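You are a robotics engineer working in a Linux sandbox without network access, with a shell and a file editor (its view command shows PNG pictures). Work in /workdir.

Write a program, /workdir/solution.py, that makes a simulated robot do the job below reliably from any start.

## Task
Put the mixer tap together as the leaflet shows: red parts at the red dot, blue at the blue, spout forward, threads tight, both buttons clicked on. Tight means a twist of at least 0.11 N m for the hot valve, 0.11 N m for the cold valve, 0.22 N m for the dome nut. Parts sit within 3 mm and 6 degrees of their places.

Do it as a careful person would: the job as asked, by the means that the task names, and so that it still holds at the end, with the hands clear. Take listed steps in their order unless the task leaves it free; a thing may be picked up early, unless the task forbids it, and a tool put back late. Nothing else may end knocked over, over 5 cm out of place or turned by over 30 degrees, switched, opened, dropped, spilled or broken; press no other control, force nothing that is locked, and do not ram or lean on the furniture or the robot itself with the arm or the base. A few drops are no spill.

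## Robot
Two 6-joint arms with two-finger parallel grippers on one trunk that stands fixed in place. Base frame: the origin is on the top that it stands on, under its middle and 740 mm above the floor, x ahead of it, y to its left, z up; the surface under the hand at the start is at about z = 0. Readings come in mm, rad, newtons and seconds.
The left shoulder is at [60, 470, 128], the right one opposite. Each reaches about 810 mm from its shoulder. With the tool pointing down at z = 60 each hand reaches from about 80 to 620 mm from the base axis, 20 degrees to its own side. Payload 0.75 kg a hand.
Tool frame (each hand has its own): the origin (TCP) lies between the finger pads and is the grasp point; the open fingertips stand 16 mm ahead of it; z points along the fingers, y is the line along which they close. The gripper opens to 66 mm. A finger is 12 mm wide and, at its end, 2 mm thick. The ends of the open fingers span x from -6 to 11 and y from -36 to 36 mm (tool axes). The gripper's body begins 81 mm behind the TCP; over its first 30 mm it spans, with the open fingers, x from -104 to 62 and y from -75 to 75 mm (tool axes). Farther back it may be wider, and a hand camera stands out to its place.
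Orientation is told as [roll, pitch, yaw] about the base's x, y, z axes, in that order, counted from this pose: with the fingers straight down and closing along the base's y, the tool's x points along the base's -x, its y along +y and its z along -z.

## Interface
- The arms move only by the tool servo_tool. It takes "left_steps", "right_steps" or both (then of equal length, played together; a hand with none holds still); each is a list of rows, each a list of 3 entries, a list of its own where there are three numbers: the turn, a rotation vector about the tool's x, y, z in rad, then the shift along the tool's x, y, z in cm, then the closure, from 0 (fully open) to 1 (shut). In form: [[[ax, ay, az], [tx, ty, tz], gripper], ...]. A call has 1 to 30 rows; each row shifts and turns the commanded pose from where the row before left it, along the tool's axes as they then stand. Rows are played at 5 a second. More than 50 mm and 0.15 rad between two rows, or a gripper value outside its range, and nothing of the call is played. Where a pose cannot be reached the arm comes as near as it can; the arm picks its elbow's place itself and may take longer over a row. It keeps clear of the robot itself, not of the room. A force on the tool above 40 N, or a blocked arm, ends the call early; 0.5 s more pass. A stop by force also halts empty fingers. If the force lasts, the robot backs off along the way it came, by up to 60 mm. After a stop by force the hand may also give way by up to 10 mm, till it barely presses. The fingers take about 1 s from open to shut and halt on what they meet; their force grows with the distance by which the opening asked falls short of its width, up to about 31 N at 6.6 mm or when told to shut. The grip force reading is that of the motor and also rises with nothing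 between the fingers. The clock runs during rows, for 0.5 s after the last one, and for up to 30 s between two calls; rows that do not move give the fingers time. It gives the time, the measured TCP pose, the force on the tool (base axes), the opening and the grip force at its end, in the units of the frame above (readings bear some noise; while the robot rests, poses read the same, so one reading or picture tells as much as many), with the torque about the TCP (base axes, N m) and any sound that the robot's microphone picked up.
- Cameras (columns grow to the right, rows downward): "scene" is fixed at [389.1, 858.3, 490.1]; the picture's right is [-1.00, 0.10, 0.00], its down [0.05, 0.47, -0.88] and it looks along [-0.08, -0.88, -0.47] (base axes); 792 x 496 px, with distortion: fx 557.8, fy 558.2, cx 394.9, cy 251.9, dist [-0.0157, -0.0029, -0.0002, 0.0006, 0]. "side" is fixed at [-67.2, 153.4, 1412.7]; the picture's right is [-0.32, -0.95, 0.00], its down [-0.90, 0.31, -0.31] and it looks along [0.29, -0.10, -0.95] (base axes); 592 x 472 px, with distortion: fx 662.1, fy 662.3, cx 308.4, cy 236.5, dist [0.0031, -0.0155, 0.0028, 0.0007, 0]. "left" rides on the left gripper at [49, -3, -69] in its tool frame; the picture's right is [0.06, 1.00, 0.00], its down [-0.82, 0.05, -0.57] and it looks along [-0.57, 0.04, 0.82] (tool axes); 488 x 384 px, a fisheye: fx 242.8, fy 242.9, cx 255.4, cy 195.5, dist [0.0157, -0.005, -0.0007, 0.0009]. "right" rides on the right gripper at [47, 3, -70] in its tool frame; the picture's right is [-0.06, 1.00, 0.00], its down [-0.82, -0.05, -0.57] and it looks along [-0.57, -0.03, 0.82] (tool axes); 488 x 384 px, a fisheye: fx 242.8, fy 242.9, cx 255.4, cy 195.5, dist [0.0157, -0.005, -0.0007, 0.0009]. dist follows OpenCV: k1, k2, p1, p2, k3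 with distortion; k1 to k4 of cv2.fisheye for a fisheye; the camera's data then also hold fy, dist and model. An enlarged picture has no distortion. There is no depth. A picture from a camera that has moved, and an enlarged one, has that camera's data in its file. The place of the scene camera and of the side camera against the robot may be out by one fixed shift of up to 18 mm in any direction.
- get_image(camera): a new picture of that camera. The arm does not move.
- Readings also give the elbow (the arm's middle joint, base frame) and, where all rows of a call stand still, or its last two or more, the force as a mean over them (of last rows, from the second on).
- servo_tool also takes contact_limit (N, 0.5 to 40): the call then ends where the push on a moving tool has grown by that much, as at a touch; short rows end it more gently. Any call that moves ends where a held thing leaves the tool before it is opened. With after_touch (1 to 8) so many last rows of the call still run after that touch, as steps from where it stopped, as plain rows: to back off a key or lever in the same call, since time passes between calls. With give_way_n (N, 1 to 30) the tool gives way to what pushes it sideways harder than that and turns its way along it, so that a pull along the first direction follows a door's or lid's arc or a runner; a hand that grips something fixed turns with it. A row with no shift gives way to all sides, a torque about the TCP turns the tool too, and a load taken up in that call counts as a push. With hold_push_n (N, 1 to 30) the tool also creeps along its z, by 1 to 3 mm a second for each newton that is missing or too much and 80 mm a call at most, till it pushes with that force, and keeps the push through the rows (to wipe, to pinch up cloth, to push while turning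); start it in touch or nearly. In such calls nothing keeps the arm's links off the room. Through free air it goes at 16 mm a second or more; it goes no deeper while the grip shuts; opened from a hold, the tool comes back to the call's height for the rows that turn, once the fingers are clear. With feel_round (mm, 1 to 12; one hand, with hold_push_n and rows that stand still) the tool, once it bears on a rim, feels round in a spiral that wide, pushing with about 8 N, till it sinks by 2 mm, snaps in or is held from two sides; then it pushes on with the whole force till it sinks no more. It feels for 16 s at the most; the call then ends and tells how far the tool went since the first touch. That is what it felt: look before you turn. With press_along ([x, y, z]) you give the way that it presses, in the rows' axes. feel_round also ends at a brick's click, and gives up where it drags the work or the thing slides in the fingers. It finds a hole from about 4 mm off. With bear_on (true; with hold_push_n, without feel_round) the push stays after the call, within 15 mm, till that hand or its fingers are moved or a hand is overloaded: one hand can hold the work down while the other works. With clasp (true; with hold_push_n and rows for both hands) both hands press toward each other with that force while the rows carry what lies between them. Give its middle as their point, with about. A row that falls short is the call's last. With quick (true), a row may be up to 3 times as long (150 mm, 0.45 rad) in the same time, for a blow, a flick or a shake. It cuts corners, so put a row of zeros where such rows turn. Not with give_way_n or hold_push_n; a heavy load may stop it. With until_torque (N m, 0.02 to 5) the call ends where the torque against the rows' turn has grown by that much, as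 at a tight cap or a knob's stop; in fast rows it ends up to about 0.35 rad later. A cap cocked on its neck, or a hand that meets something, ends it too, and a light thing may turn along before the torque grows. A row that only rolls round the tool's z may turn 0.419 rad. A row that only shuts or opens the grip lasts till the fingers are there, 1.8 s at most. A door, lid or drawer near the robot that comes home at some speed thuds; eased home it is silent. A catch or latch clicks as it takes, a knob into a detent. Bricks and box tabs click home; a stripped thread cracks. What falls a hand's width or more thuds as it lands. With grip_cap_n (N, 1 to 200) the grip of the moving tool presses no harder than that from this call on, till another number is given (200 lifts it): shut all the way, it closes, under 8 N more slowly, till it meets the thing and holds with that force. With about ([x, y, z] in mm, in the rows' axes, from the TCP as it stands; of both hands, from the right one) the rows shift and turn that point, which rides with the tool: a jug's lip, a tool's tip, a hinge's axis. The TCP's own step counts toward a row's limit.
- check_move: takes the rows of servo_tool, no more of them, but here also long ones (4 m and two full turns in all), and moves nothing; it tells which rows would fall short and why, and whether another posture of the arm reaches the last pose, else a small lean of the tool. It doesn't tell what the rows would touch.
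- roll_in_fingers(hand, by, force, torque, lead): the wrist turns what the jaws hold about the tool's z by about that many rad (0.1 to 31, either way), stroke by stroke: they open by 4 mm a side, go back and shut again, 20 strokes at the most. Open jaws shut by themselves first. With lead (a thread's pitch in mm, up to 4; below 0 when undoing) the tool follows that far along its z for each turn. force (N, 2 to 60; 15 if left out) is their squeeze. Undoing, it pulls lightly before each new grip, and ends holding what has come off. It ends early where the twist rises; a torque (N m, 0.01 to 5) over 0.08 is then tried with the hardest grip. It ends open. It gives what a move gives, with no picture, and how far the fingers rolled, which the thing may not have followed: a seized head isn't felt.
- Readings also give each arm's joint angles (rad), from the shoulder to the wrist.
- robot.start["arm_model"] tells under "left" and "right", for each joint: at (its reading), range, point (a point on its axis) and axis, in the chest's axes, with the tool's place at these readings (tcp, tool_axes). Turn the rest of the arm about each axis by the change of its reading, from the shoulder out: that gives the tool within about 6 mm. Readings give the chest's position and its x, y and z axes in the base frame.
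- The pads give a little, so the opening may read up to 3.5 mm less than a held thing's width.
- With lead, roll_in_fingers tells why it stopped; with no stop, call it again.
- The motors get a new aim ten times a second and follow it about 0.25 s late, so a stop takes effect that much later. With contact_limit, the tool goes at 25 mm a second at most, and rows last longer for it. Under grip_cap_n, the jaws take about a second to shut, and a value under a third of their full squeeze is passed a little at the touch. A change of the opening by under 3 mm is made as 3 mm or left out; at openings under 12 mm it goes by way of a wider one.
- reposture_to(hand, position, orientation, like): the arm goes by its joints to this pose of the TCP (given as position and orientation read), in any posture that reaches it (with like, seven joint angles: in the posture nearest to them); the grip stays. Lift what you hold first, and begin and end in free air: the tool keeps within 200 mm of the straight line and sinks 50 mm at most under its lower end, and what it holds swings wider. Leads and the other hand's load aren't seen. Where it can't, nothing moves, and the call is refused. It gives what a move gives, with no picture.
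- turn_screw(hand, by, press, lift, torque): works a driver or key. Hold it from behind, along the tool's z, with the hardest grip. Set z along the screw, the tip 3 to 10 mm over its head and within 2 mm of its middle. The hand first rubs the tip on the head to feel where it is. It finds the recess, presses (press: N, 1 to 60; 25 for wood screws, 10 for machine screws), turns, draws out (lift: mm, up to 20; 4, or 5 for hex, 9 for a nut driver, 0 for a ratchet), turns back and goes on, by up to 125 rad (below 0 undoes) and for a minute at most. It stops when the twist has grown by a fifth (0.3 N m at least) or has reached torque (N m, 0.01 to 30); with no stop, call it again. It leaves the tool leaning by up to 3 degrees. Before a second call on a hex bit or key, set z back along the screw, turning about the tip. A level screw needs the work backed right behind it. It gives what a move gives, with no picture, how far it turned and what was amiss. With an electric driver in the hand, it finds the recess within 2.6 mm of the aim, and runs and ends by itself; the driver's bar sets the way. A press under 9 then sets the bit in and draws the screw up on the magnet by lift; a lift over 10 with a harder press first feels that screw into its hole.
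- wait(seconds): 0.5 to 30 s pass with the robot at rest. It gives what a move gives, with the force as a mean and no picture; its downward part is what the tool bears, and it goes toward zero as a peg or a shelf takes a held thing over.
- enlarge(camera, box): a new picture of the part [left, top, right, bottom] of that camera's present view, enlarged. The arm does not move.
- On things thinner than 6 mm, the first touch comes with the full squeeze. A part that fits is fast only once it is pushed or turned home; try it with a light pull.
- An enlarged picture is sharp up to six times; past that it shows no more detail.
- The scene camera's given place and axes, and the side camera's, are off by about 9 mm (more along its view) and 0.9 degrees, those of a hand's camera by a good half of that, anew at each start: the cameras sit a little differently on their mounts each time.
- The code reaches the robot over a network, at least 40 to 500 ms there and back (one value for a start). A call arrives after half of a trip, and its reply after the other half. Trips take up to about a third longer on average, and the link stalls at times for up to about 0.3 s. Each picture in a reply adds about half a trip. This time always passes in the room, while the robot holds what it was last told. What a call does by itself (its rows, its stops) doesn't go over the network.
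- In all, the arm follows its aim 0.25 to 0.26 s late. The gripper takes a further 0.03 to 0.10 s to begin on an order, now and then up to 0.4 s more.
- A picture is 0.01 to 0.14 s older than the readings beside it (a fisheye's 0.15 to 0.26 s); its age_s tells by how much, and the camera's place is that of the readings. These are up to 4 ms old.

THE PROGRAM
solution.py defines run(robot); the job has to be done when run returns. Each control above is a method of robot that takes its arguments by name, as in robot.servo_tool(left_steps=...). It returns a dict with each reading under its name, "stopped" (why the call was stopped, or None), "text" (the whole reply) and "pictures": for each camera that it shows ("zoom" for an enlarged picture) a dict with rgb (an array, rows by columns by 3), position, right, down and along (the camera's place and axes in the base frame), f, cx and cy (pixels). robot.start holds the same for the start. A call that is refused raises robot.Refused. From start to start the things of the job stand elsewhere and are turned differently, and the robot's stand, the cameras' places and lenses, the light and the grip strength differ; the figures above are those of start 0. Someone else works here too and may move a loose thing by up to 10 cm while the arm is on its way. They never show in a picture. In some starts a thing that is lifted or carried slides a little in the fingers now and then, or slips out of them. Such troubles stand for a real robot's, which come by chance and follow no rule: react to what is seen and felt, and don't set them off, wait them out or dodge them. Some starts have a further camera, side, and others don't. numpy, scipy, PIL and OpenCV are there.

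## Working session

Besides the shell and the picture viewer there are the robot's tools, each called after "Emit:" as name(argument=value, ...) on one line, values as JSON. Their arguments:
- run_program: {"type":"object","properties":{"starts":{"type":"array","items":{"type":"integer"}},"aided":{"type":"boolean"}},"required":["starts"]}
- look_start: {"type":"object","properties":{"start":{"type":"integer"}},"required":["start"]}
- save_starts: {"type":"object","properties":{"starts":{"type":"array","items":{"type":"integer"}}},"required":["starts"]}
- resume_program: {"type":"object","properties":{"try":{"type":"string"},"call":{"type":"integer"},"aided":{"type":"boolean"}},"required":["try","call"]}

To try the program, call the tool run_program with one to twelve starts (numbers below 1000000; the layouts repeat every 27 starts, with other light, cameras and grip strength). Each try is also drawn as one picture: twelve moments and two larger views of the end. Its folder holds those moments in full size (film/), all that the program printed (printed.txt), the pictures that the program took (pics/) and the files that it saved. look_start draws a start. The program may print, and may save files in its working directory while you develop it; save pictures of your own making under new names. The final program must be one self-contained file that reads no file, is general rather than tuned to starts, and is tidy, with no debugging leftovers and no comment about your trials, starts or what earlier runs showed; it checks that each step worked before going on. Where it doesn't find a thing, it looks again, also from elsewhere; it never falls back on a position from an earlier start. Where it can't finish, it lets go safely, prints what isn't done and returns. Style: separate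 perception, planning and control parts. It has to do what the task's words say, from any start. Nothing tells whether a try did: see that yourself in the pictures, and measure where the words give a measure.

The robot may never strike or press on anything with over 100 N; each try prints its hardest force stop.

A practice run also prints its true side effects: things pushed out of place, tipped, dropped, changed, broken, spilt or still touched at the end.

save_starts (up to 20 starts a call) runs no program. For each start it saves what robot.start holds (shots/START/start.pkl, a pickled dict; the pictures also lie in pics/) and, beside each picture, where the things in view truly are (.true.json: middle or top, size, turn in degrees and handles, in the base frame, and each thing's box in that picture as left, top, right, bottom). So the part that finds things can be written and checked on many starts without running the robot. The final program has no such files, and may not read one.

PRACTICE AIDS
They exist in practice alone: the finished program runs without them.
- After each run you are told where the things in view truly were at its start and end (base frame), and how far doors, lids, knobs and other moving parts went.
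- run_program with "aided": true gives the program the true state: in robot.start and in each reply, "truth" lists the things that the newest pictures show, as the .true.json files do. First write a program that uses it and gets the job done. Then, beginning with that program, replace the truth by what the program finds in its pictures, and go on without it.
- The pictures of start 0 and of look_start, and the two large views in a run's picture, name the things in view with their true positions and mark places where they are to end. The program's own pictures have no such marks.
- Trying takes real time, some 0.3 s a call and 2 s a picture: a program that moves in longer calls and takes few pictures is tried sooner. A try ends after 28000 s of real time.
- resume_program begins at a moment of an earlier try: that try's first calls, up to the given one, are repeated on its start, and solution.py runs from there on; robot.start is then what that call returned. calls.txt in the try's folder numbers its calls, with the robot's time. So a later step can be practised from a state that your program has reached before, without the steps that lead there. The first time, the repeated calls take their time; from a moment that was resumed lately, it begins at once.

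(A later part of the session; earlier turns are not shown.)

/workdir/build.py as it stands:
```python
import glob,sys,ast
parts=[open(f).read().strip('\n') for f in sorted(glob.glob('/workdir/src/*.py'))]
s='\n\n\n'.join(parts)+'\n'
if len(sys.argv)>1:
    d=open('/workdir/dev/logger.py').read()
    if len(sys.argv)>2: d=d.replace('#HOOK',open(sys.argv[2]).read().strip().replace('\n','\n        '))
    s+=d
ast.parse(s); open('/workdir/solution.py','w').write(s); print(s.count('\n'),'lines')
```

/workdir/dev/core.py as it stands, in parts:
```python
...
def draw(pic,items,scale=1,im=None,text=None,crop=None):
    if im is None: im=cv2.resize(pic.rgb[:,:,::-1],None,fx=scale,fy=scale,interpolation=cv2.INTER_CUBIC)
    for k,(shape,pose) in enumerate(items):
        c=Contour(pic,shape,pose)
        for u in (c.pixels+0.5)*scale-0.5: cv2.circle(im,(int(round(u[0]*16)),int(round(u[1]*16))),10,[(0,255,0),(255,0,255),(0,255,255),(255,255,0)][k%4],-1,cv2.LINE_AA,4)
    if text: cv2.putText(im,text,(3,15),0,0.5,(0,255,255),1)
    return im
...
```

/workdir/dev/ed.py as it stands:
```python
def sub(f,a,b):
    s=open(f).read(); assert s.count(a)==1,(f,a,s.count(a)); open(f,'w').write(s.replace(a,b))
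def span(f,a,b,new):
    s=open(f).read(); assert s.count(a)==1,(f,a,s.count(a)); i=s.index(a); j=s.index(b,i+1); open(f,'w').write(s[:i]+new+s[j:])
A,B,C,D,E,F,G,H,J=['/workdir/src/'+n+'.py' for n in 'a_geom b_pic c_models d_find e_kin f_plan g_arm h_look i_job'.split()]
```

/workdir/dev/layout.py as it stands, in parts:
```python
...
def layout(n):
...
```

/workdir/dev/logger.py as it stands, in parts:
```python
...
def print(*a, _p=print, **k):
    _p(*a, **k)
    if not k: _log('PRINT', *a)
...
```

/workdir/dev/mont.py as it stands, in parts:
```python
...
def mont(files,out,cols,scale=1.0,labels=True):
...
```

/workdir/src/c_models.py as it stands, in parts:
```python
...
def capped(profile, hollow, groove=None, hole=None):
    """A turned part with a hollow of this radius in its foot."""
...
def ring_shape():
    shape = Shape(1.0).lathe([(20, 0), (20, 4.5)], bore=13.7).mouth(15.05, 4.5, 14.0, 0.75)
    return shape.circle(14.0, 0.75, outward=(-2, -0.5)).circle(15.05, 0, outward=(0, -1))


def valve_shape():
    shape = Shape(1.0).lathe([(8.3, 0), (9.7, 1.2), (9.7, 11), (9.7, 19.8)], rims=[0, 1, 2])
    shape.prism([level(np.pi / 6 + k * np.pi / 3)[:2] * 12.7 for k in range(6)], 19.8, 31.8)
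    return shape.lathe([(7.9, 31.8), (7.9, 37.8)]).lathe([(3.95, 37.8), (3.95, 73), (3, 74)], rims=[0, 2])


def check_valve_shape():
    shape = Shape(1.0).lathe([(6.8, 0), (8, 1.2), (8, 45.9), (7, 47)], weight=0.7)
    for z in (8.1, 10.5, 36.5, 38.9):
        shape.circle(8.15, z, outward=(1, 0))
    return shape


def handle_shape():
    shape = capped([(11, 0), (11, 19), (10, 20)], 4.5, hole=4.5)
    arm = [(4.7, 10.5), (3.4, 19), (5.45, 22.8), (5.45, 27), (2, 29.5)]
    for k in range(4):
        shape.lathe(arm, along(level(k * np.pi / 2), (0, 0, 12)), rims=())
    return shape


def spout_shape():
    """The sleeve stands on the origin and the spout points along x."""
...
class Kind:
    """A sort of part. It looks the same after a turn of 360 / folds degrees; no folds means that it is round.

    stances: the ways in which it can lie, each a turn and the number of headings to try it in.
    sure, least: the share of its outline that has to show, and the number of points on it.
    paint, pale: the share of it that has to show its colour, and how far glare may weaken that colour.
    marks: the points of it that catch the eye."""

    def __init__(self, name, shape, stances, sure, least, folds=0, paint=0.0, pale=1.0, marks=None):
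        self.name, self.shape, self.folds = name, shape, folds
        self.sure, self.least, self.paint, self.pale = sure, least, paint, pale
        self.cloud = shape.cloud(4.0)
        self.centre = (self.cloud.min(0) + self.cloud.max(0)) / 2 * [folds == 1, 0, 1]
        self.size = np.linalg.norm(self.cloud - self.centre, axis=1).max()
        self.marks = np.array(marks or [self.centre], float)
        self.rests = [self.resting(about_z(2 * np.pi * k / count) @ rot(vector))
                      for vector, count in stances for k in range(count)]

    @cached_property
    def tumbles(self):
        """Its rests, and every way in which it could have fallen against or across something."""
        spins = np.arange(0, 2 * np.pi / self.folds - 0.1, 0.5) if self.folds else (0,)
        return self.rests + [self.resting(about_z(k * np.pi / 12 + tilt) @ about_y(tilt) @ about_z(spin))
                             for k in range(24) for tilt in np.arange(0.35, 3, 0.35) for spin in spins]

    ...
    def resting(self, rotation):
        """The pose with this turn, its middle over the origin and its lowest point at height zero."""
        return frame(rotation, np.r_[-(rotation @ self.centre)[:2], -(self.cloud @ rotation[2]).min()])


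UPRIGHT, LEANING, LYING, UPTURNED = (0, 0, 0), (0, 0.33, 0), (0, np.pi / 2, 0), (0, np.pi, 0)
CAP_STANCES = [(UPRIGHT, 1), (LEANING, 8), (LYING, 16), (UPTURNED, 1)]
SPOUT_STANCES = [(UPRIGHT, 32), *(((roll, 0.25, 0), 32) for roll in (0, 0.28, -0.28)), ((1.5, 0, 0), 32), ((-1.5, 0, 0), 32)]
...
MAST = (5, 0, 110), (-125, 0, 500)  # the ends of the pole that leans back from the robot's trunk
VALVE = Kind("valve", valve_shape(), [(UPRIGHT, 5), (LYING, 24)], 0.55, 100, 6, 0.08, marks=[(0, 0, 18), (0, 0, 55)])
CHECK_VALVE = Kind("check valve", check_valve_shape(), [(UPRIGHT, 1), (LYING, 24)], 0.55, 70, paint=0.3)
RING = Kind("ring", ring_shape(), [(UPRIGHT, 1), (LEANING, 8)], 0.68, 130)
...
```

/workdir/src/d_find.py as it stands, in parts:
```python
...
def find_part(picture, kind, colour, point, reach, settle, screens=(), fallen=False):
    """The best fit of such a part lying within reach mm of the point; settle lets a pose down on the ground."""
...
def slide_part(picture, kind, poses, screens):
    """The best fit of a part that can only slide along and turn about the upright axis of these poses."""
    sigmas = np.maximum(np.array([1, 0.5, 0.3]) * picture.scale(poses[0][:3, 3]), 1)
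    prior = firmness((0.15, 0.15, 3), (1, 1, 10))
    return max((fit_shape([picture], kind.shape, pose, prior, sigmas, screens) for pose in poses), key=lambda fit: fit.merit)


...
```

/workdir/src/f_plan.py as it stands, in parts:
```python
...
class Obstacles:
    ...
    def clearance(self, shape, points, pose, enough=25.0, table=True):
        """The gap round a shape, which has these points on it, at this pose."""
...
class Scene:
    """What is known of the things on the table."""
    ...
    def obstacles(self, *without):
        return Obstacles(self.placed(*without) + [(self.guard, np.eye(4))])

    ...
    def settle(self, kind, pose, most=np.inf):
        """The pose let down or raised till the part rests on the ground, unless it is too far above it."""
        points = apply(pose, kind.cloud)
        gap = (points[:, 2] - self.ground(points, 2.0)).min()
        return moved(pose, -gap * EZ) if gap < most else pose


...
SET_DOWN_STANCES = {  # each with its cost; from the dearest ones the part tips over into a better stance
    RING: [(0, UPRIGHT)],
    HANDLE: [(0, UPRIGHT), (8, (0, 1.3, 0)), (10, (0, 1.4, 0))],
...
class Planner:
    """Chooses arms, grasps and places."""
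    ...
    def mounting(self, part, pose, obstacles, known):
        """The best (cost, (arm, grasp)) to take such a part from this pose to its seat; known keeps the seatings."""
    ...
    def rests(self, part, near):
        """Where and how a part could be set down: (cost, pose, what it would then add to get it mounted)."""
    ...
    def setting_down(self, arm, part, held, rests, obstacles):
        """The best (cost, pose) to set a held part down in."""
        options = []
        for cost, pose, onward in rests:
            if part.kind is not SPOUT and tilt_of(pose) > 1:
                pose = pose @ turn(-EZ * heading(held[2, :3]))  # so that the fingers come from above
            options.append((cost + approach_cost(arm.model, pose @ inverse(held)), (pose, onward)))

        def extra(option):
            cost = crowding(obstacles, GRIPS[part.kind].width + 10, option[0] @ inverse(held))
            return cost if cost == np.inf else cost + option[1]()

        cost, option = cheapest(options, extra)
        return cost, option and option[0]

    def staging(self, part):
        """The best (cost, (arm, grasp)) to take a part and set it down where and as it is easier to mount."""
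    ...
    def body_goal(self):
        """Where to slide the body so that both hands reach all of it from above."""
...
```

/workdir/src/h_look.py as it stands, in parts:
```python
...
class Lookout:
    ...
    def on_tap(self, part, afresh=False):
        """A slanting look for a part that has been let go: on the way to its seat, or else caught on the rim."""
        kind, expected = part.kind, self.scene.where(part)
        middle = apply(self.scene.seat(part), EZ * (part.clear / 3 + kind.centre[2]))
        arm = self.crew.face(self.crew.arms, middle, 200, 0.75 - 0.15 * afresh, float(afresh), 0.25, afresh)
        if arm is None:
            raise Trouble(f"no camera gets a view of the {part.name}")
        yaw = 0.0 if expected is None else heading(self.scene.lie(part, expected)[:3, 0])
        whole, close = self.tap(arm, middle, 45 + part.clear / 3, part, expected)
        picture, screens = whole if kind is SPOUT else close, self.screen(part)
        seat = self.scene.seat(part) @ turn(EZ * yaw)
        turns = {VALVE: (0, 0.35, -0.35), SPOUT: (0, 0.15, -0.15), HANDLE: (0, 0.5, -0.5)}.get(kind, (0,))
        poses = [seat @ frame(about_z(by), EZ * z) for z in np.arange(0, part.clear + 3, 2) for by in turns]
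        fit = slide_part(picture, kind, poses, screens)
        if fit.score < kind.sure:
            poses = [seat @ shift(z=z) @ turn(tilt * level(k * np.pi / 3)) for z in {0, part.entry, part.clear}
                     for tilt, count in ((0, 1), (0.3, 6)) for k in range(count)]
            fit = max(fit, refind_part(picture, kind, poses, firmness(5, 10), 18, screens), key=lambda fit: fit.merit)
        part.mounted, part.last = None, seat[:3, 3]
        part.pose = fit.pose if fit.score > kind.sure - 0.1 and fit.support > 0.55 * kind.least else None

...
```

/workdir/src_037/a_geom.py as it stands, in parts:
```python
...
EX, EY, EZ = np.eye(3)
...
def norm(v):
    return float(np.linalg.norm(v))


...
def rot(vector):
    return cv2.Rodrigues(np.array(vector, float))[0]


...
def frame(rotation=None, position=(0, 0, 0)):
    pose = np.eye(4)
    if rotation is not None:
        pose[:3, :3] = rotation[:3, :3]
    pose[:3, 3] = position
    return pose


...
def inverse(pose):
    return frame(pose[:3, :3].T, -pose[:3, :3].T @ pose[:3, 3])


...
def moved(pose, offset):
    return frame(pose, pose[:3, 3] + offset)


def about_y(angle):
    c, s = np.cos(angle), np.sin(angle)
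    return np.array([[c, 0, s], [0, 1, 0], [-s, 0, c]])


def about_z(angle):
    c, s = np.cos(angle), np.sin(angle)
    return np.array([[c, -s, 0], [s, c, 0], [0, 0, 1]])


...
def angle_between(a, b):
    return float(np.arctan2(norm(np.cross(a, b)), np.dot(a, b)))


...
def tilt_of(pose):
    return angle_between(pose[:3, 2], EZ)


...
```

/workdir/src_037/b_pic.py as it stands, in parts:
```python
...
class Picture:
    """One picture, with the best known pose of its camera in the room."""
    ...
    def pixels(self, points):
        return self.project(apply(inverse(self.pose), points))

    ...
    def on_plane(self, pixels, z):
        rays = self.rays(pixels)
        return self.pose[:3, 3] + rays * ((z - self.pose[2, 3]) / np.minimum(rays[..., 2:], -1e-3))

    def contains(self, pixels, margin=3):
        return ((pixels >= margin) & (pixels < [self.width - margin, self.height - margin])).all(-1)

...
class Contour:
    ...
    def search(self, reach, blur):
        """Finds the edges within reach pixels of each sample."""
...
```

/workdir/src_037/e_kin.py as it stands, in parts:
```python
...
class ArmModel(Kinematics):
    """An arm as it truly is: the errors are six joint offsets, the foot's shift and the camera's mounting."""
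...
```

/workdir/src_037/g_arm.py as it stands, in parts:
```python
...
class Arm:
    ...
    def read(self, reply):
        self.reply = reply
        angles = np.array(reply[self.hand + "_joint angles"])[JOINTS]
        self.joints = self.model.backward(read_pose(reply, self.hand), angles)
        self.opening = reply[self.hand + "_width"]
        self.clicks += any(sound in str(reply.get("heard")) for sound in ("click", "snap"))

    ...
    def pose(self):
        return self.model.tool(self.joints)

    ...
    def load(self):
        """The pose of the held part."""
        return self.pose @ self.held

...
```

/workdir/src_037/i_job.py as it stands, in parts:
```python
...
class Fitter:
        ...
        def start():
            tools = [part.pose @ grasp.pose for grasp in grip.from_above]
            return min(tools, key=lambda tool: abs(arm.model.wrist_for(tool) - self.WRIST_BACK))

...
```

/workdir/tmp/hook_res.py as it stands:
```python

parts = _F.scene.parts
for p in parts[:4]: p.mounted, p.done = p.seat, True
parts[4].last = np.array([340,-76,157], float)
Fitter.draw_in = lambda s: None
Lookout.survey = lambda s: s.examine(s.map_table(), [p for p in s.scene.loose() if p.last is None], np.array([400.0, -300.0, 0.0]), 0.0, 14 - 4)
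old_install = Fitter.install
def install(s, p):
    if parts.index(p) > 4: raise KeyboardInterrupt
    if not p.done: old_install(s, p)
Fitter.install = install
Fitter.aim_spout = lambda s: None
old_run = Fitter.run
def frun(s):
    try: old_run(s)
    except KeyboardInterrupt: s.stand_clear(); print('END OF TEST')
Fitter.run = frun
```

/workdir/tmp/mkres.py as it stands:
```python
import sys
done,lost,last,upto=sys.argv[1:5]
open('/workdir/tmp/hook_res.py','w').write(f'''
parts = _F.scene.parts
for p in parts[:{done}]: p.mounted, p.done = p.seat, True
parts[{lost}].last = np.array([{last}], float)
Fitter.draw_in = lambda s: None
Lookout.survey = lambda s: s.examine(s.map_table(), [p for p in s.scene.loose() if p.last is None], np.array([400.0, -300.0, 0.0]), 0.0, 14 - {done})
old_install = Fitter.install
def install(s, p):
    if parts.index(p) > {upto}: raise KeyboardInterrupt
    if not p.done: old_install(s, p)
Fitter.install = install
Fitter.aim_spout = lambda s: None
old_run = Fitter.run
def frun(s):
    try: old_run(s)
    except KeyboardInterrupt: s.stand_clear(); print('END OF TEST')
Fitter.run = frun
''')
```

View /workdir/tmp/m.png

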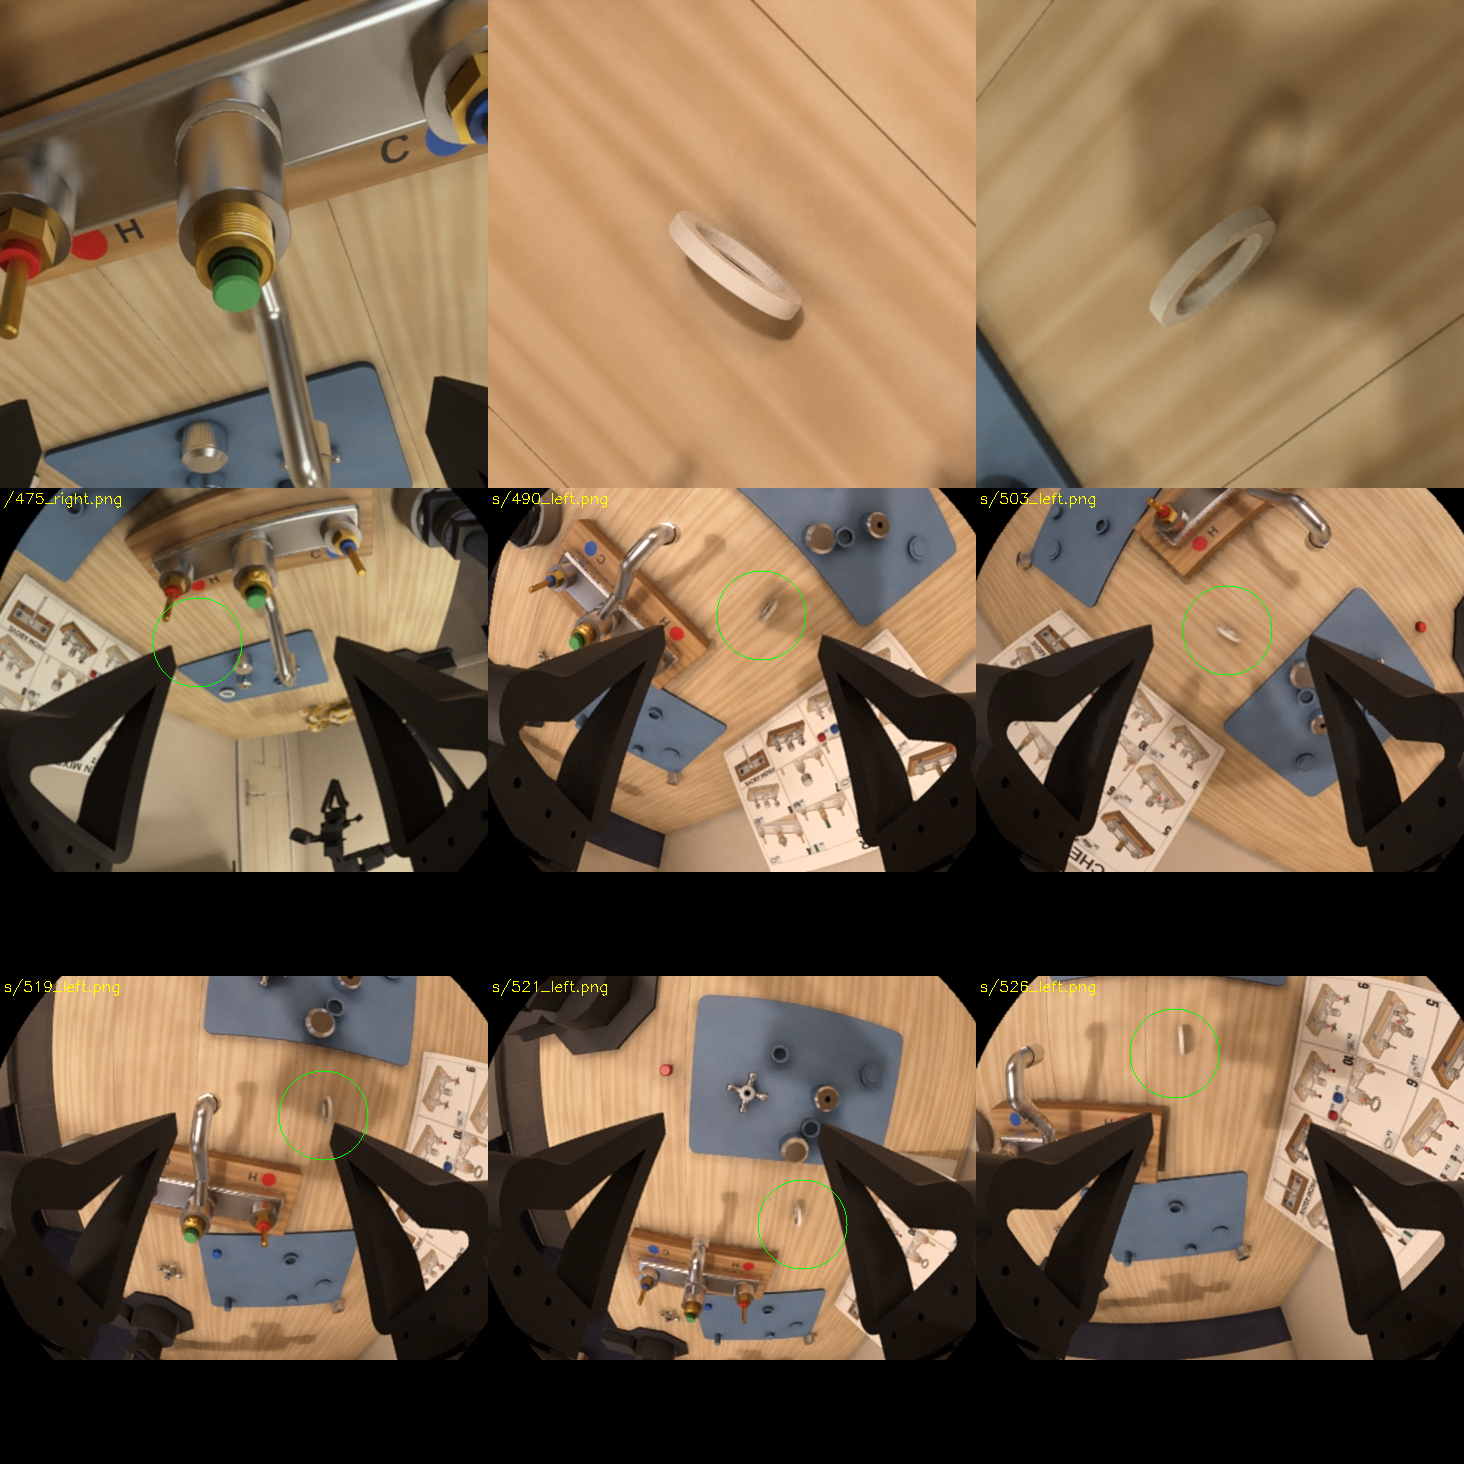

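```bash
cd /workdir && cat > tmp/r2.py <<'EOF'
import sys; sys.path.insert(0,'/workdir/dev')
from core import *
import json
sc=Scene([ArmModel(pickle.load(open('/workdir/shots/0/start.pkl','rb')),h) for h in ('left','right')])
K2=Kind("ring", ring_shape(), [(UPRIGHT, 1), (LEANING, 8), (LYING, 24)], 0.68, 130); ims=[]
for n in (505,544,630,657,663,693,785,811,837):
    f=f'runs/041_start236/pics/{n}_zoom.png'
    data=json.load(open(f[:-4]+'.json')); data['rgb']=cv2.imread(f)[:,:,::-1]; p=Picture(data)
    point=p.on_plane([244,244],20.); s=f'{n} '
    for K,fallen in ((RING,False),(RING,True),(K2,False)):
        r=find_part(p,K,None,point,28,sc.settle,(),fallen); s+=f'| {r.score:.2f} {r.support:.0f} tilt {tilt_of(r.pose)*57:.0f} z {r.pose[2,3]:.0f} '
    print(s); ims.append(draw(p,[(RING.shape,r.pose)],1.0,text=f'{n} {r.score:.2f}'))
mont(ims[:6],'tmp/m.png',3,0.9)
EOF
python tmp/r2.py; sed -n '/def lathe/,/def prism/p;/def mouth/,/return/p;/def outline/,/return/p' src/a_geom.py
```

```text
    def mouth(self, radius, z, bore, depth, pose=np.eye(4)):
        """The two edges of the chamfer at the top of a hole."""
        return self.circle(radius, z, pose).circle(bore, z - depth, pose, (-2, 0.5))
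    def lathe(self, profile, pose=np.eye(4), rims=None, weight=1.0, bore=0.0):
        """A turned solid or tube. The profile lists (radius, z) upward; rims names its sharp corners."""
        profile = np.array(profile, float)
        outline = np.vstack([[0, profile[0, 1]], profile, [0, profile[-1, 1]]])
        normals = unit(np.diff(outline, axis=0)[:, ::-1] * [1, -1])
        for k in range(len(profile)) if rims is None else rims:
            self.circle(*profile[k], pose, unit(normals[k] + normals[k + 1]), weight)
        for (r0, z0), (r1, z1) in zip(profile, profile[1:]):
            if z1 - z0 < 1e-6:
                continue
            origin, axis = apply(pose, EZ * z0), pose[:3, 2]
            self.frusta = np.vstack([self.frusta, np.r_[origin, axis, z1 - z0, r0, r1, bore]])
            count = max(1, round(np.hypot(z1 - z0, r1 - r0) / self.spacing))
            for share in (np.arange(count) + 0.5) / count:
                for side in (-1, 1):
                    row = np.r_[origin + axis * share * (z1 - z0), axis, r0 + share * (r1 - r0),
                                (r1 - r0) / (z1 - z0), side, weight]
                    self.flanks = np.vstack([self.flanks, row])
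        return self

    def rod(self, a, b, radius, weight=1.0):
        a, b = np.array(a, float), np.array(b, float)
        return self.lathe([(radius, 0), (radius, norm(b - a))], along(b - a, a), (), weight)

    def hull(self, points):
        self.hulls.append(np.unique(ConvexHull(points).equations.round(6), axis=0))
        self.corners = np.vstack([self.corners, points])
        return self

    def prism(self, corners, z0, z1, top=1.0, sides=1.0, bottom=1.0):
    def outline(self, eye):
        """All edge and silhouette samples: points, tangents, lifted test points, weights."""
        centre, axis = self.flanks[:, :3], self.flanks[:, 3:6]
        radius, slope, side, weight = self.flanks[:, 6:].T
        height = ((eye - centre) * axis).sum(1)
        across = eye - centre - axis * height[:, None]
        cosine = (radius + slope * height) / (np.linalg.norm(across, axis=1) + 1e-9)
        weight = weight * (np.abs(cosine) < 0.97)
        cosine = cosine.clip(-1, 1)[:, None]
        across = unit(across)
        radial = across * cosine + np.cross(axis, across) * side[:, None] * np.sqrt(1 - cosine ** 2)
        points = np.vstack([self.edges[:, :3], centre + radial * radius[:, None]])
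        tangents = np.vstack([self.edges[:, 3:6], unit(axis + radial * slope[:, None])])
        outward = np.vstack([self.edges[:, 6:9], radial])
        return points, tangents, points + 0.25 * outward, np.r_[self.edges[:, 9], weight]Traceback (most recent call last):
  File "/workdir/tmp/r2.py", line 11, in <module>
    r=find_part(p,K,None,point,28,sc.settle,(),fallen); s+=f'| {r.score:.2f} {r.support:.0f} tilt {tilt_of(r.pose)*57:.0f} z {r.pose[2,3]:.0f} '
  File "/workdir/src/d_find.py", line 109, in find_part
    starts = [pose for pose in starts if painted(picture, kind, colour, pose)]
                                         ~~~~~~~^^^^^^^^^^^^^^^^^^^^^^^^^^^^^
  File "/workdir/src/d_find.py", line 76, in painted
    points = points[~picture.screen.hides(points, picture.pose[:3, 3])]
                     ^^^^^^^^^^^^^^^^^^^^
AttributeError: 'NoneType' object has no attribute 'hides'
```

View /workdir/tmp/m.png

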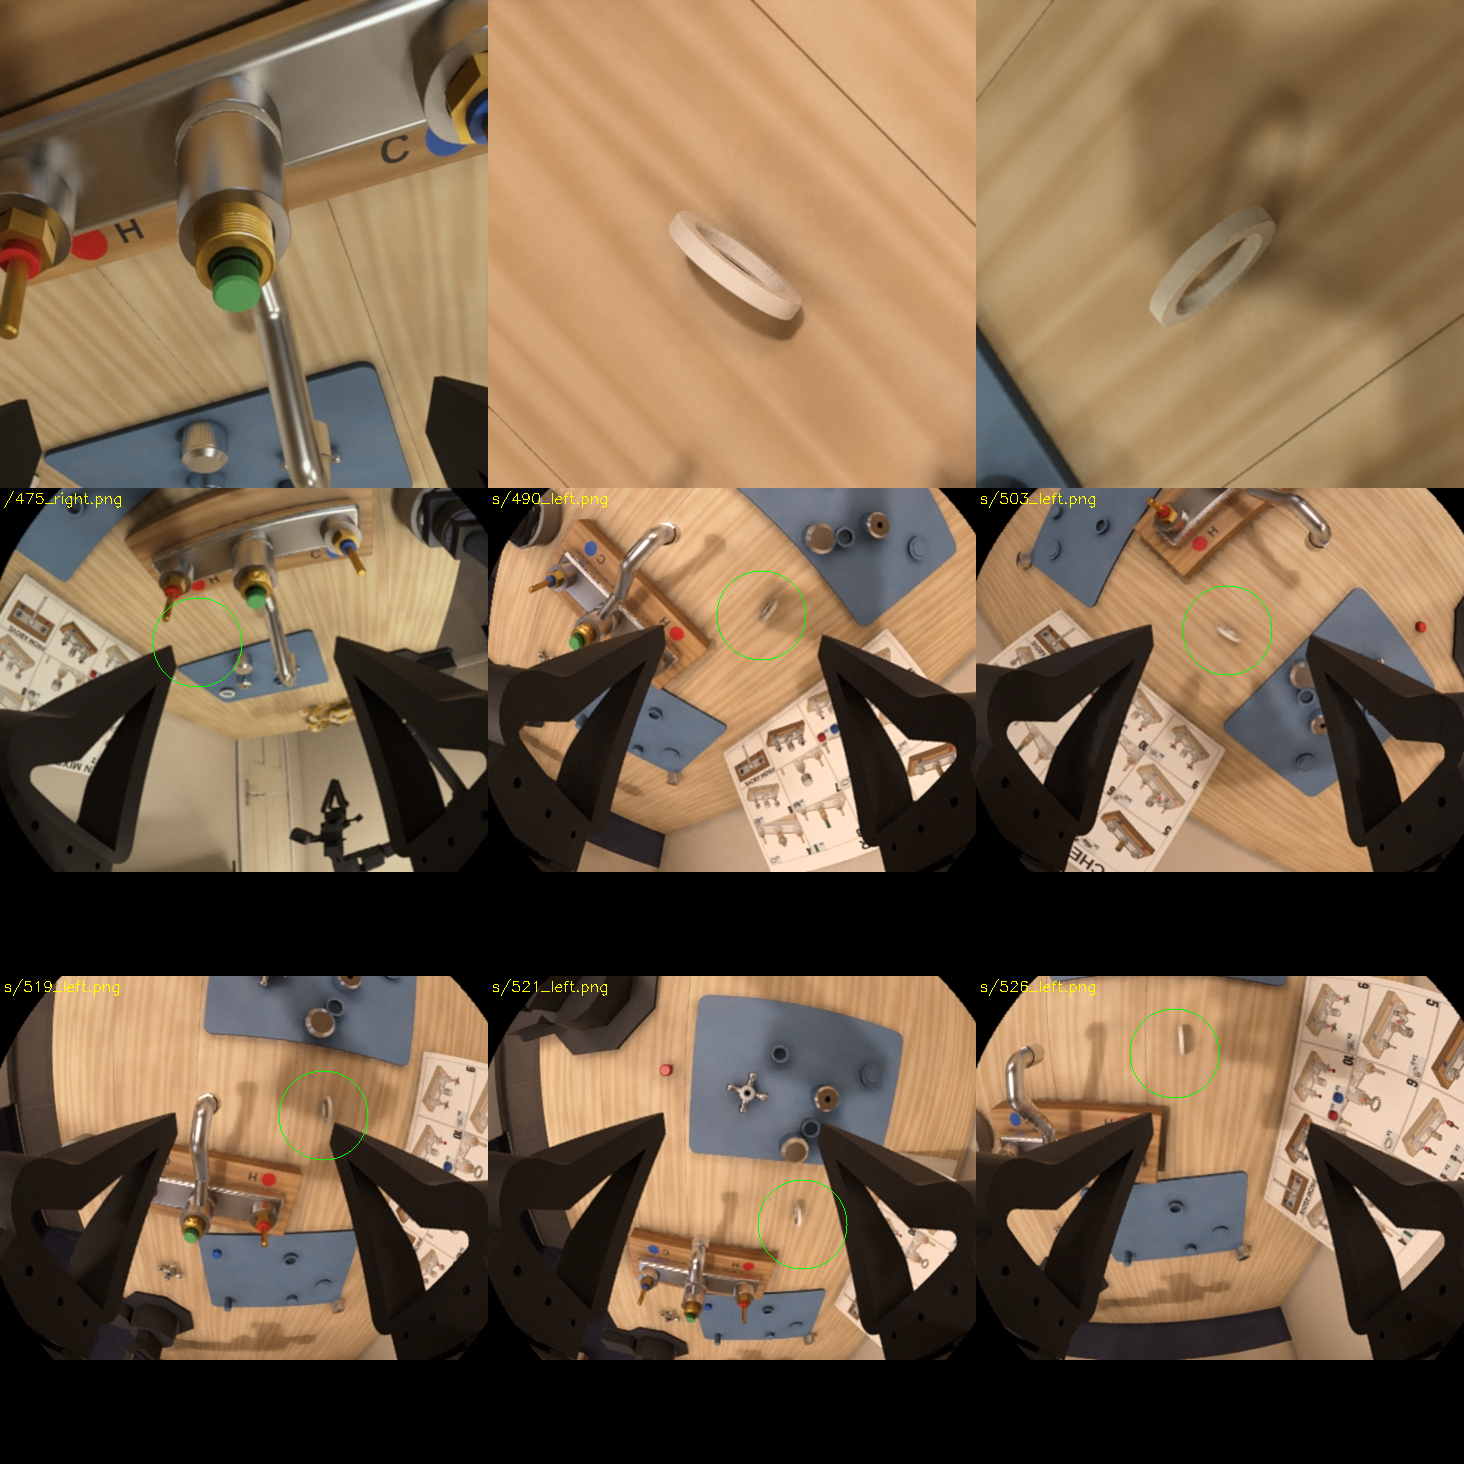

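```bash
cd /workdir && sed -i 's/p=Picture(data)$/p=Picture(data); p.screen=Shape().include(fingers_screen(60),shift(0,0,3000),0)/' tmp/r2.py && sed -i 's/mont(ims\[:6\],.tmp\/m.png.,3,0.9)/mont(ims[:3],"tmp\/m.png",3,0.8)/' tmp/r2.py && python tmp/r2.py
```

```text
505 | 0.09 33 tilt 17 z 7 | 0.60 140 tilt 88 z 23 | 0.55 130 tilt 91 z 20 
544 | 0.09 29 tilt 18 z 7 | 0.57 142 tilt 92 z 25 | 0.54 135 tilt 92 z 20 
630 | 0.10 35 tilt 18 z 6 | 0.57 135 tilt 88 z 24 | 0.53 129 tilt 88 z 20 
657 | 0.10 38 tilt 18 z 7 | 0.51 82 tilt 98 z 20 | 0.55 123 tilt 91 z 20 
663 | 0.10 36 tilt 18 z 7 | 0.47 76 tilt 80 z 20 | 0.57 137 tilt 87 z 20 
693 | 0.09 32 tilt 18 z 6 | 0.54 121 tilt 92 z 25 | 0.49 113 tilt 87 z 20 
785 | 0.09 32 tilt 20 z 7 | 0.56 133 tilt 90 z 23 | 0.52 124 tilt 88 z 20 
811 | 0.09 31 tilt 20 z 6 | 0.38 90 tilt 110 z 19 | 0.55 131 tilt 91 z 20 
837 | 0.09 32 tilt 16 z 7 | 0.39 62 tilt 98 z 21 | 0.52 124 tilt 91 z 20 
```

```bash
cd /workdir && cat > tmp/r3.py <<'EOF'
import re,glob,collections
false=collections.defaultdict(list); true=collections.defaultdict(list)
for f in glob.glob('runs/03[2-9]_*/log.txt')+glob.glob('runs/040*/log.txt'):
    for l in open(f):
        if ' inspect ' not in l: continue
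        got=re.search(r"-> \('([a-z ]+)'",l); got=got and got.group(1)
        for k,s,n in re.findall(r"'([a-z ]+) (\d\.\d\d) (\d+)'",l):
            (true if got and got.endswith(k) else false)[k].append((float(s),int(n),got,f[5:-8],l[:34]))
for k,least in (('ring',110),('nut',110),('shroud',110),('valve',100),('check valve',70),('button',50),('handle',90),('spout',200)):
    F=sorted([x for x in false[k] if x[1]>=least],key=lambda x:-x[0]); T=sorted(true[k],key=lambda x:x[0])
    print(k,len(T),'true low',[(x[0],x[1]) for x in T[:6]]); print('    false, other part won',[(x[0],x[1]) for x in F if x[2]][:6]); print('    nothing taken',[(x[0],x[1],x[3],x[4][-20:]) for x in F if not x[2]][:5])
EOF
python tmp/r3.py
```

```text
ring 114 true low [(0.68, 255), (0.7, 258), (0.72, 265), (0.72, 268), (0.72, 266), (0.72, 264)]
    false, other part won [(0.42, 142), (0.4, 133), (0.39, 143), (0.39, 136), (0.39, 131), (0.39, 133)]
    nothing taken [(0.35, 116, '035_start107', 'ect [ 267.  -468.9  '), (0.35, 131, '035_start107', 'ect [ 298.4 -462.4  '), (0.35, 125, '034_start80', 'ect [ 265.3 -467.6  '), (0.35, 130, '034_start80', 'ect [ 296.7 -461.2  ')]
nut 56 true low [(0.62, 191), (0.62, 192), (0.62, 188), (0.63, 193), (0.64, 193), (0.64, 201)]
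    false, other part won [(0.77, 200), (0.75, 234), (0.71, 226), (0.69, 223), (0.69, 216), (0.68, 215)]
    nothing taken [(0.62, 189, '037_start19', 'spect [501.7 484.   '), (0.62, 187, '037_start19', 'spect [496.4 470.6  '), (0.62, 188, '037_start19', 'nspect [501.6 485.  '), (0.62, 190, '037_start19', 'nspect [502.1 484.6 '), (0.62, 188, '037_start19', 'nspect [490.3 466.7 ')]
shroud 138 true low [(0.66, 213), (0.68, 207), (0.69, 225), (0.7, 229), (0.7, 234), (0.71, 238)]
    false, other part won [(0.77, 245), (0.58, 161), (0.56, 165), (0.55, 155), (0.53, 156), (0.52, 158)]
    nothing taken [(0.5, 114, '037_start5', 'nspect [180.   81.9 '), (0.48, 127, '037_start19', 'spect [567.7  27.4  '), (0.48, 125, '037_start19', 'nspect [132.4 -18.4 '), (0.48, 122, '037_start19', 'nspect [132.4 -18.4 '), (0.48, 123, '037_start19', 'nspect [132.4 -18.4 ')]
valve 100 true low [(0.76, 222), (0.76, 227), (0.76, 226), (0.76, 214), (0.77, 221), (0.77, 224)]
    false, other part won [(0.81, 239), (0.81, 240), (0.8, 159), (0.8, 241), (0.8, 234), (0.8, 240)]
    nothing taken []
check valve 50 true low [(0.68, 114), (0.68, 108), (0.7, 120), (0.71, 112), (0.72, 118), (0.72, 116)]
    false, other part won []
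    nothing taken []
button 168 true low [(0.0, 0), (0.0, 0), (0.0, 0), (0.0, 0), (0.0, 0), (0.0, 0)]
    false, other part won [(0.81, 105), (0.6, 59), (0.58, 56), (0.58, 52), (0.57, 55), (0.57, 51)]
    nothing taken [(0.61, 67, '037_start5', 'ect [ 217.8 -354.1  '), (0.61, 60, '037_start5', 'spect [ 212.4 -353.8'), (0.61, 66, '037_start5', 'nspect [ 216.1 -354.'), (0.6, 62, '037_start5', 'nspect [ 217.9 -353.'), (0.6, 60, '037_start5', 'nspect [ 211.8 -354.')]
handle 143 true low [(0.58, 193), (0.6, 196), (0.6, 183), (0.61, 199), (0.61, 200), (0.61, 198)]
    false, other part won [(0.36, 116), (0.35, 115), (0.34, 112), (0.32, 100), (0.31, 99), (0.3, 93)]
    nothing taken [(0.39, 97, '035_start98', 'ect [280.8 180.2  20')]
spout 55 true low [(0.54, 235), (0.56, 216), (0.57, 223), (0.59, 224), (0.59, 251), (0.59, 213)]
    false, other part won [(0.58, 240), (0.52, 212), (0.52, 211), (0.52, 210), (0.52, 212), (0.52, 212)]
    nothing taken [(0.52, 240, '037_start15', 'pect [ 359.9 -415.9 '), (0.51, 209, '037_start2', 'pect [ 373.5 -211.5 '), (0.51, 210, '040_start19', 'spect [ 233.7 -122.2'), (0.51, 203, '040_start19', 'spect [ 268.1 -113. '), (0.5, 217, '035_start107', 'ect [ 267.  -468.9  ')]
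```

```bash
cd /workdir && grep -n "\.sure\|\.least" src/*.py && cat > tmp/e3.py <<'EOF'
import sys; sys.path.insert(0,'/workdir/dev')
from ed import *
sub(C,'''    sure, least: the share of its outline that has to show, and the number of points on it.
''','''    free, on_tap: the share of its outline that has to show, and the number of points on it, away from the tap and on it.
''')
sub(C,'''    marks: the points of it that catch the eye."""

    def __init__(self, name, shape, stances, sure, least, folds=0, paint=0.0, pale=1.0, marks=None):
        self.name, self.shape, self.folds = name, shape, folds
        self.sure, self.least, self.paint, self.pale = sure, least, paint, pale
''','''    marks: the points of it that catch the eye. reversible: whether both of its ends are alike."""

    def __init__(self, name, shape, stances, free, on_tap, folds=0, paint=0.0, pale=1.0, marks=None, reversible=False):
        self.name, self.shape, self.folds, self.reversible = name, shape, folds, reversible
        (self.sure, self.least), self.on_tap, self.paint, self.pale = free, on_tap, paint, pale
''')
sub(C,'''        return self.rests + [self.resting(about_z(k * np.pi / 12 + tilt) @ about_y(tilt) @ about_z(spin))
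                             for k in range(24) for tilt in np.arange(0.35, 3, 0.35) for spin in spins]''',
'''        tilts = np.arange(0.35, 1.5 if self.reversible else 3, 0.35)
        return self.rests + [self.resting(about_z(k * np.pi / 12 + tilt) @ about_y(tilt) @ about_z(spin))
                             for k in range(24) for tilt in tilts for spin in spins]''')
s=open(C).read(); i=s.index('VALVE = Kind("valve"')
open(C,'w').write(s[:i]+'''VALVE = Kind("valve", valve_shape(), [(UPRIGHT, 5), (LYING, 24)], (0.55, 100), (0.55, 55), 6, paint=0.08,
             marks=[(0, 0, 18), (0, 0, 55)])
CHECK_VALVE = Kind("check valve", check_valve_shape(), [(UPRIGHT, 1), (LYING, 24)], (0.55, 70), (0.55, 38), paint=0.3,
                   reversible=True)
RING = Kind("ring", ring_shape(), [(UPRIGHT, 1), (LEANING, 8), (LYING, 24)], (0.49, 105), (0.68, 70), reversible=True)
SPOUT = Kind("spout", spout_shape(), SPOUT_STANCES, (0.52, 200), (0.52, 110), 1,
             marks=[(0, 0, 19), (75, 0, 35), (140, 0, 65)])
NUT = Kind("nut", capped([(20.05, 0), (20.05, 29), (15, 34)], 14.5, 26.3), CAP_STANCES, (0.58, 115), (0.62, 60))
SHROUD = Kind("shroud", capped([(19, 0), (18.05, 24), (15, 27)], 15, 19.4, 4.6), CAP_STANCES, (0.6, 115), (0.62, 60))
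HANDLE = Kind("handle", handle_shape(), [(UPRIGHT, 7), (UPTURNED, 7)], (0.45, 90), (0.45, 50), 4)
BUTTON = Kind("button", capped([(9, 0), (9, 10.9), (7, 12.9)], 4.5, 6.0), CAP_STANCES + [((0, 0.65, 0), 8)], (0.58, 50),
              (0.62, 27), paint=0.45, pale=0.7)
''')
sub(H,'''        fit = slide_part(picture, kind, poses, screens)
        if fit.score < kind.sure:''','''        fit, (sure, least) = slide_part(picture, kind, poses, screens), kind.on_tap
        if fit.score < sure:''')
sub(H,"fit.score > kind.sure - 0.1 and fit.support > 0.55 * kind.least else","fit.score > sure - 0.1 and fit.support > least else")
sub(F,"    RING: [(0, UPRIGHT)],","    RING: [(0, UPRIGHT), (8, (0, 0.7, 0))],")
sub(F,"and tilt_of(pose) > 1:","and tilt_of(pose) > 0.5:")
EOF
python tmp/e3.py && cat > tmp/p4.py <<'EOF'
import sys; sys.path.insert(0,'/workdir/dev')
from layout import *
import time
rng=np.random.default_rng(1)
for n in (20,3):
    sc,arms=layout(n); P=Planner(sc,arms); sc.body=P.body_goal()
    for p in sc.parts[:5]: p.mounted=p.seat; p.pose=None
    p=sc.parts[5]
    for k in range(4):
        while True:
            pose=sc.settle(RING,frame(about_z(rng.uniform(0,6.3))@rot(LYING),(rng.uniform(100,450),rng.uniform(-300,300),30)))
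            if pose[2,3]<30 and sc.obstacles(p).clearance(RING.shape,RING.cloud,moved(pose,EZ*6),10)>3: break
        p.pose=pose; t0=time.time(); m=P.mounting(p,pose,sc.obstacles(p),{})[0]
        c,o=P.staging(p); s=f'{n} {pose[:3,3]} mount {m:.1f} stage {c:.1f} '
        if o:
            arm,g=o; c2,q=P.setting_down(arm,p,inverse(g.pose),P.rests(p,pose[:3,3]),sc.obstacles(p))
            s+=f'{arm.hand} lean {g.lean*57.3:.0f} open {g.opening} -> tilt {tilt_of(q)*57.3:.0f} at {q[:3,3]} slant {angle_between((q@g.pose)[:3,2],-EZ)*57.3:.0f}'
        print(s,f'{time.time()-t0:.0f}s',flush=True)
EOF
timeout 300 python tmp/p4.py; sed -n 484,492p runs/041_start236/calls.txt; ls runs/041_start236/pics | awk -F_ '$1+0>105 && $1+0<185' | grep png | tr '\n' ' '
```

```text
src/c_models.py:147:        self.sure, self.least, self.paint, self.pale = sure, least, paint, pale
src/h_look.py:134:            if fit.score > kind.sure and fit.support > kind.least:
src/h_look.py:202:        if fit.score < kind.sure - 0.08 or not painted(picture, kind, part.colour, fit.pose):
src/h_look.py:225:        if fit.score < kind.sure - 0.15:
src/h_look.py:253:        if fit.score < kind.sure:
src/h_look.py:258:        part.pose = fit.pose if fit.score > kind.sure - 0.1 and fit.support > 0.55 * kind.least else None
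20 [ 432.66 -213.5    28.  ] mount inf stage 10.7 right lean 65 open 56 -> tilt 40 at [ 440.   -223.55   20.88] slant 25 4s
20 [191.81 150.22  20.  ] mount inf stage 14.6 left lean -55 open 56 -> tilt 40 at [ 140.   -148.55   12.88] slant 15 2s
20 [269.82 288.44  28.  ] mount inf stage 17.9 left lean -80 open 56 -> tilt 40 at [ 339.28 -173.74   20.88] slant 40 2s
20 [156.23 281.96  20.  ] mount inf stage 18.4 left lean -80 open 56 -> tilt 40 at [ 339.28 -198.74   20.88] slant 40 2s
3 [314.55 250.38  28.  ] mount inf stage 10.7 left lean -55 open 56 -> tilt 40 at [339.28 201.26  20.88] slant 15 4s
3 [324.46 211.58  28.  ] mount inf stage 10.6 left lean -55 open 56 -> tilt 40 at [339.28 201.26  20.88] slant 15 4s
3 [191.03 203.93  20.  ] mount inf stage 11.3 left lean 65 open 56 -> tilt 40 at [116.26 199.28  12.88] slant 25 6s
3 [278.81 151.82  20.  ] mount inf stage 10.8 left lean 65 open 56 -> tilt 40 at [315.72 123.74  12.88] slant 25 4s
484 933.1 s get_image
485 942.0 s servo_tool
486 942.2 s enlarge
487 947.3 s servo_tool
488 947.5 s enlarge
489 951.6 s servo_tool
490 951.8 s enlarge
491 959.2 s servo_tool
492 959.3 s enlarge
117_left.png 119_zoom.png 131_left.png 132_zoom.png 135_left.png 136_zoom.png 138_zoom.png 146_left.png 147_zoom.png 152_zoom.png 155_zoom.png 164_zoom.png 174_zoom.png 184_zoom.png 
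```

```bash
cd /workdir && cat > tmp/r4.py <<'EOF'
import sys; sys.path.insert(0,'/workdir/dev')
from core import *
import json
P=np.array([425,-201,19.]); out=[]
for f in sorted(glob.glob('runs/041_start236/pics/*_zoom.png')):
    n=int(os.path.basename(f)[:3])
    if n>300: break
    data=json.load(open(f[:-4]+'.json')); data['rgb']=cv2.imread(f)[:,:,::-1]; p=Picture(data)
    if p.contains(p.pixels(P),20) and norm(P-p.pose[:3,3])<280: print(n,round(norm(P-p.pose[:3,3])),p.pose[:3,2]); out.append(f)
mont(out[:8],'tmp/m.png',4,0.7)
EOF
python tmp/r4.py; python tmp/mkres.py 5 5 "400,150,170" 6 && python build.py dev tmp/hook_res.py
```

```text
61 260 [ 0.41  0.3  -0.86]
201 145 [ 0.11  0.61 -0.78]
212 146 [ 0.35  0.2  -0.92]
219 155 [ 0.36  0.2  -0.91]
221 103 [-0.8  -0.52 -0.3 ]
227 120 [-0.05 -0.   -1.  ]
237 144 [ 0.32  0.18 -0.93]
243 126 [-0.04 -0.   -1.  ]
253 187 [ 1.   -0.08 -0.01]
260 213 [ 1.   -0.07  0.01]
263 192 [ 0.48  0.24 -0.85]
271 188 [ 0.29  0.47 -0.83]
282 192 [ 0.52 -0.05 -0.85]
2574 lines
```

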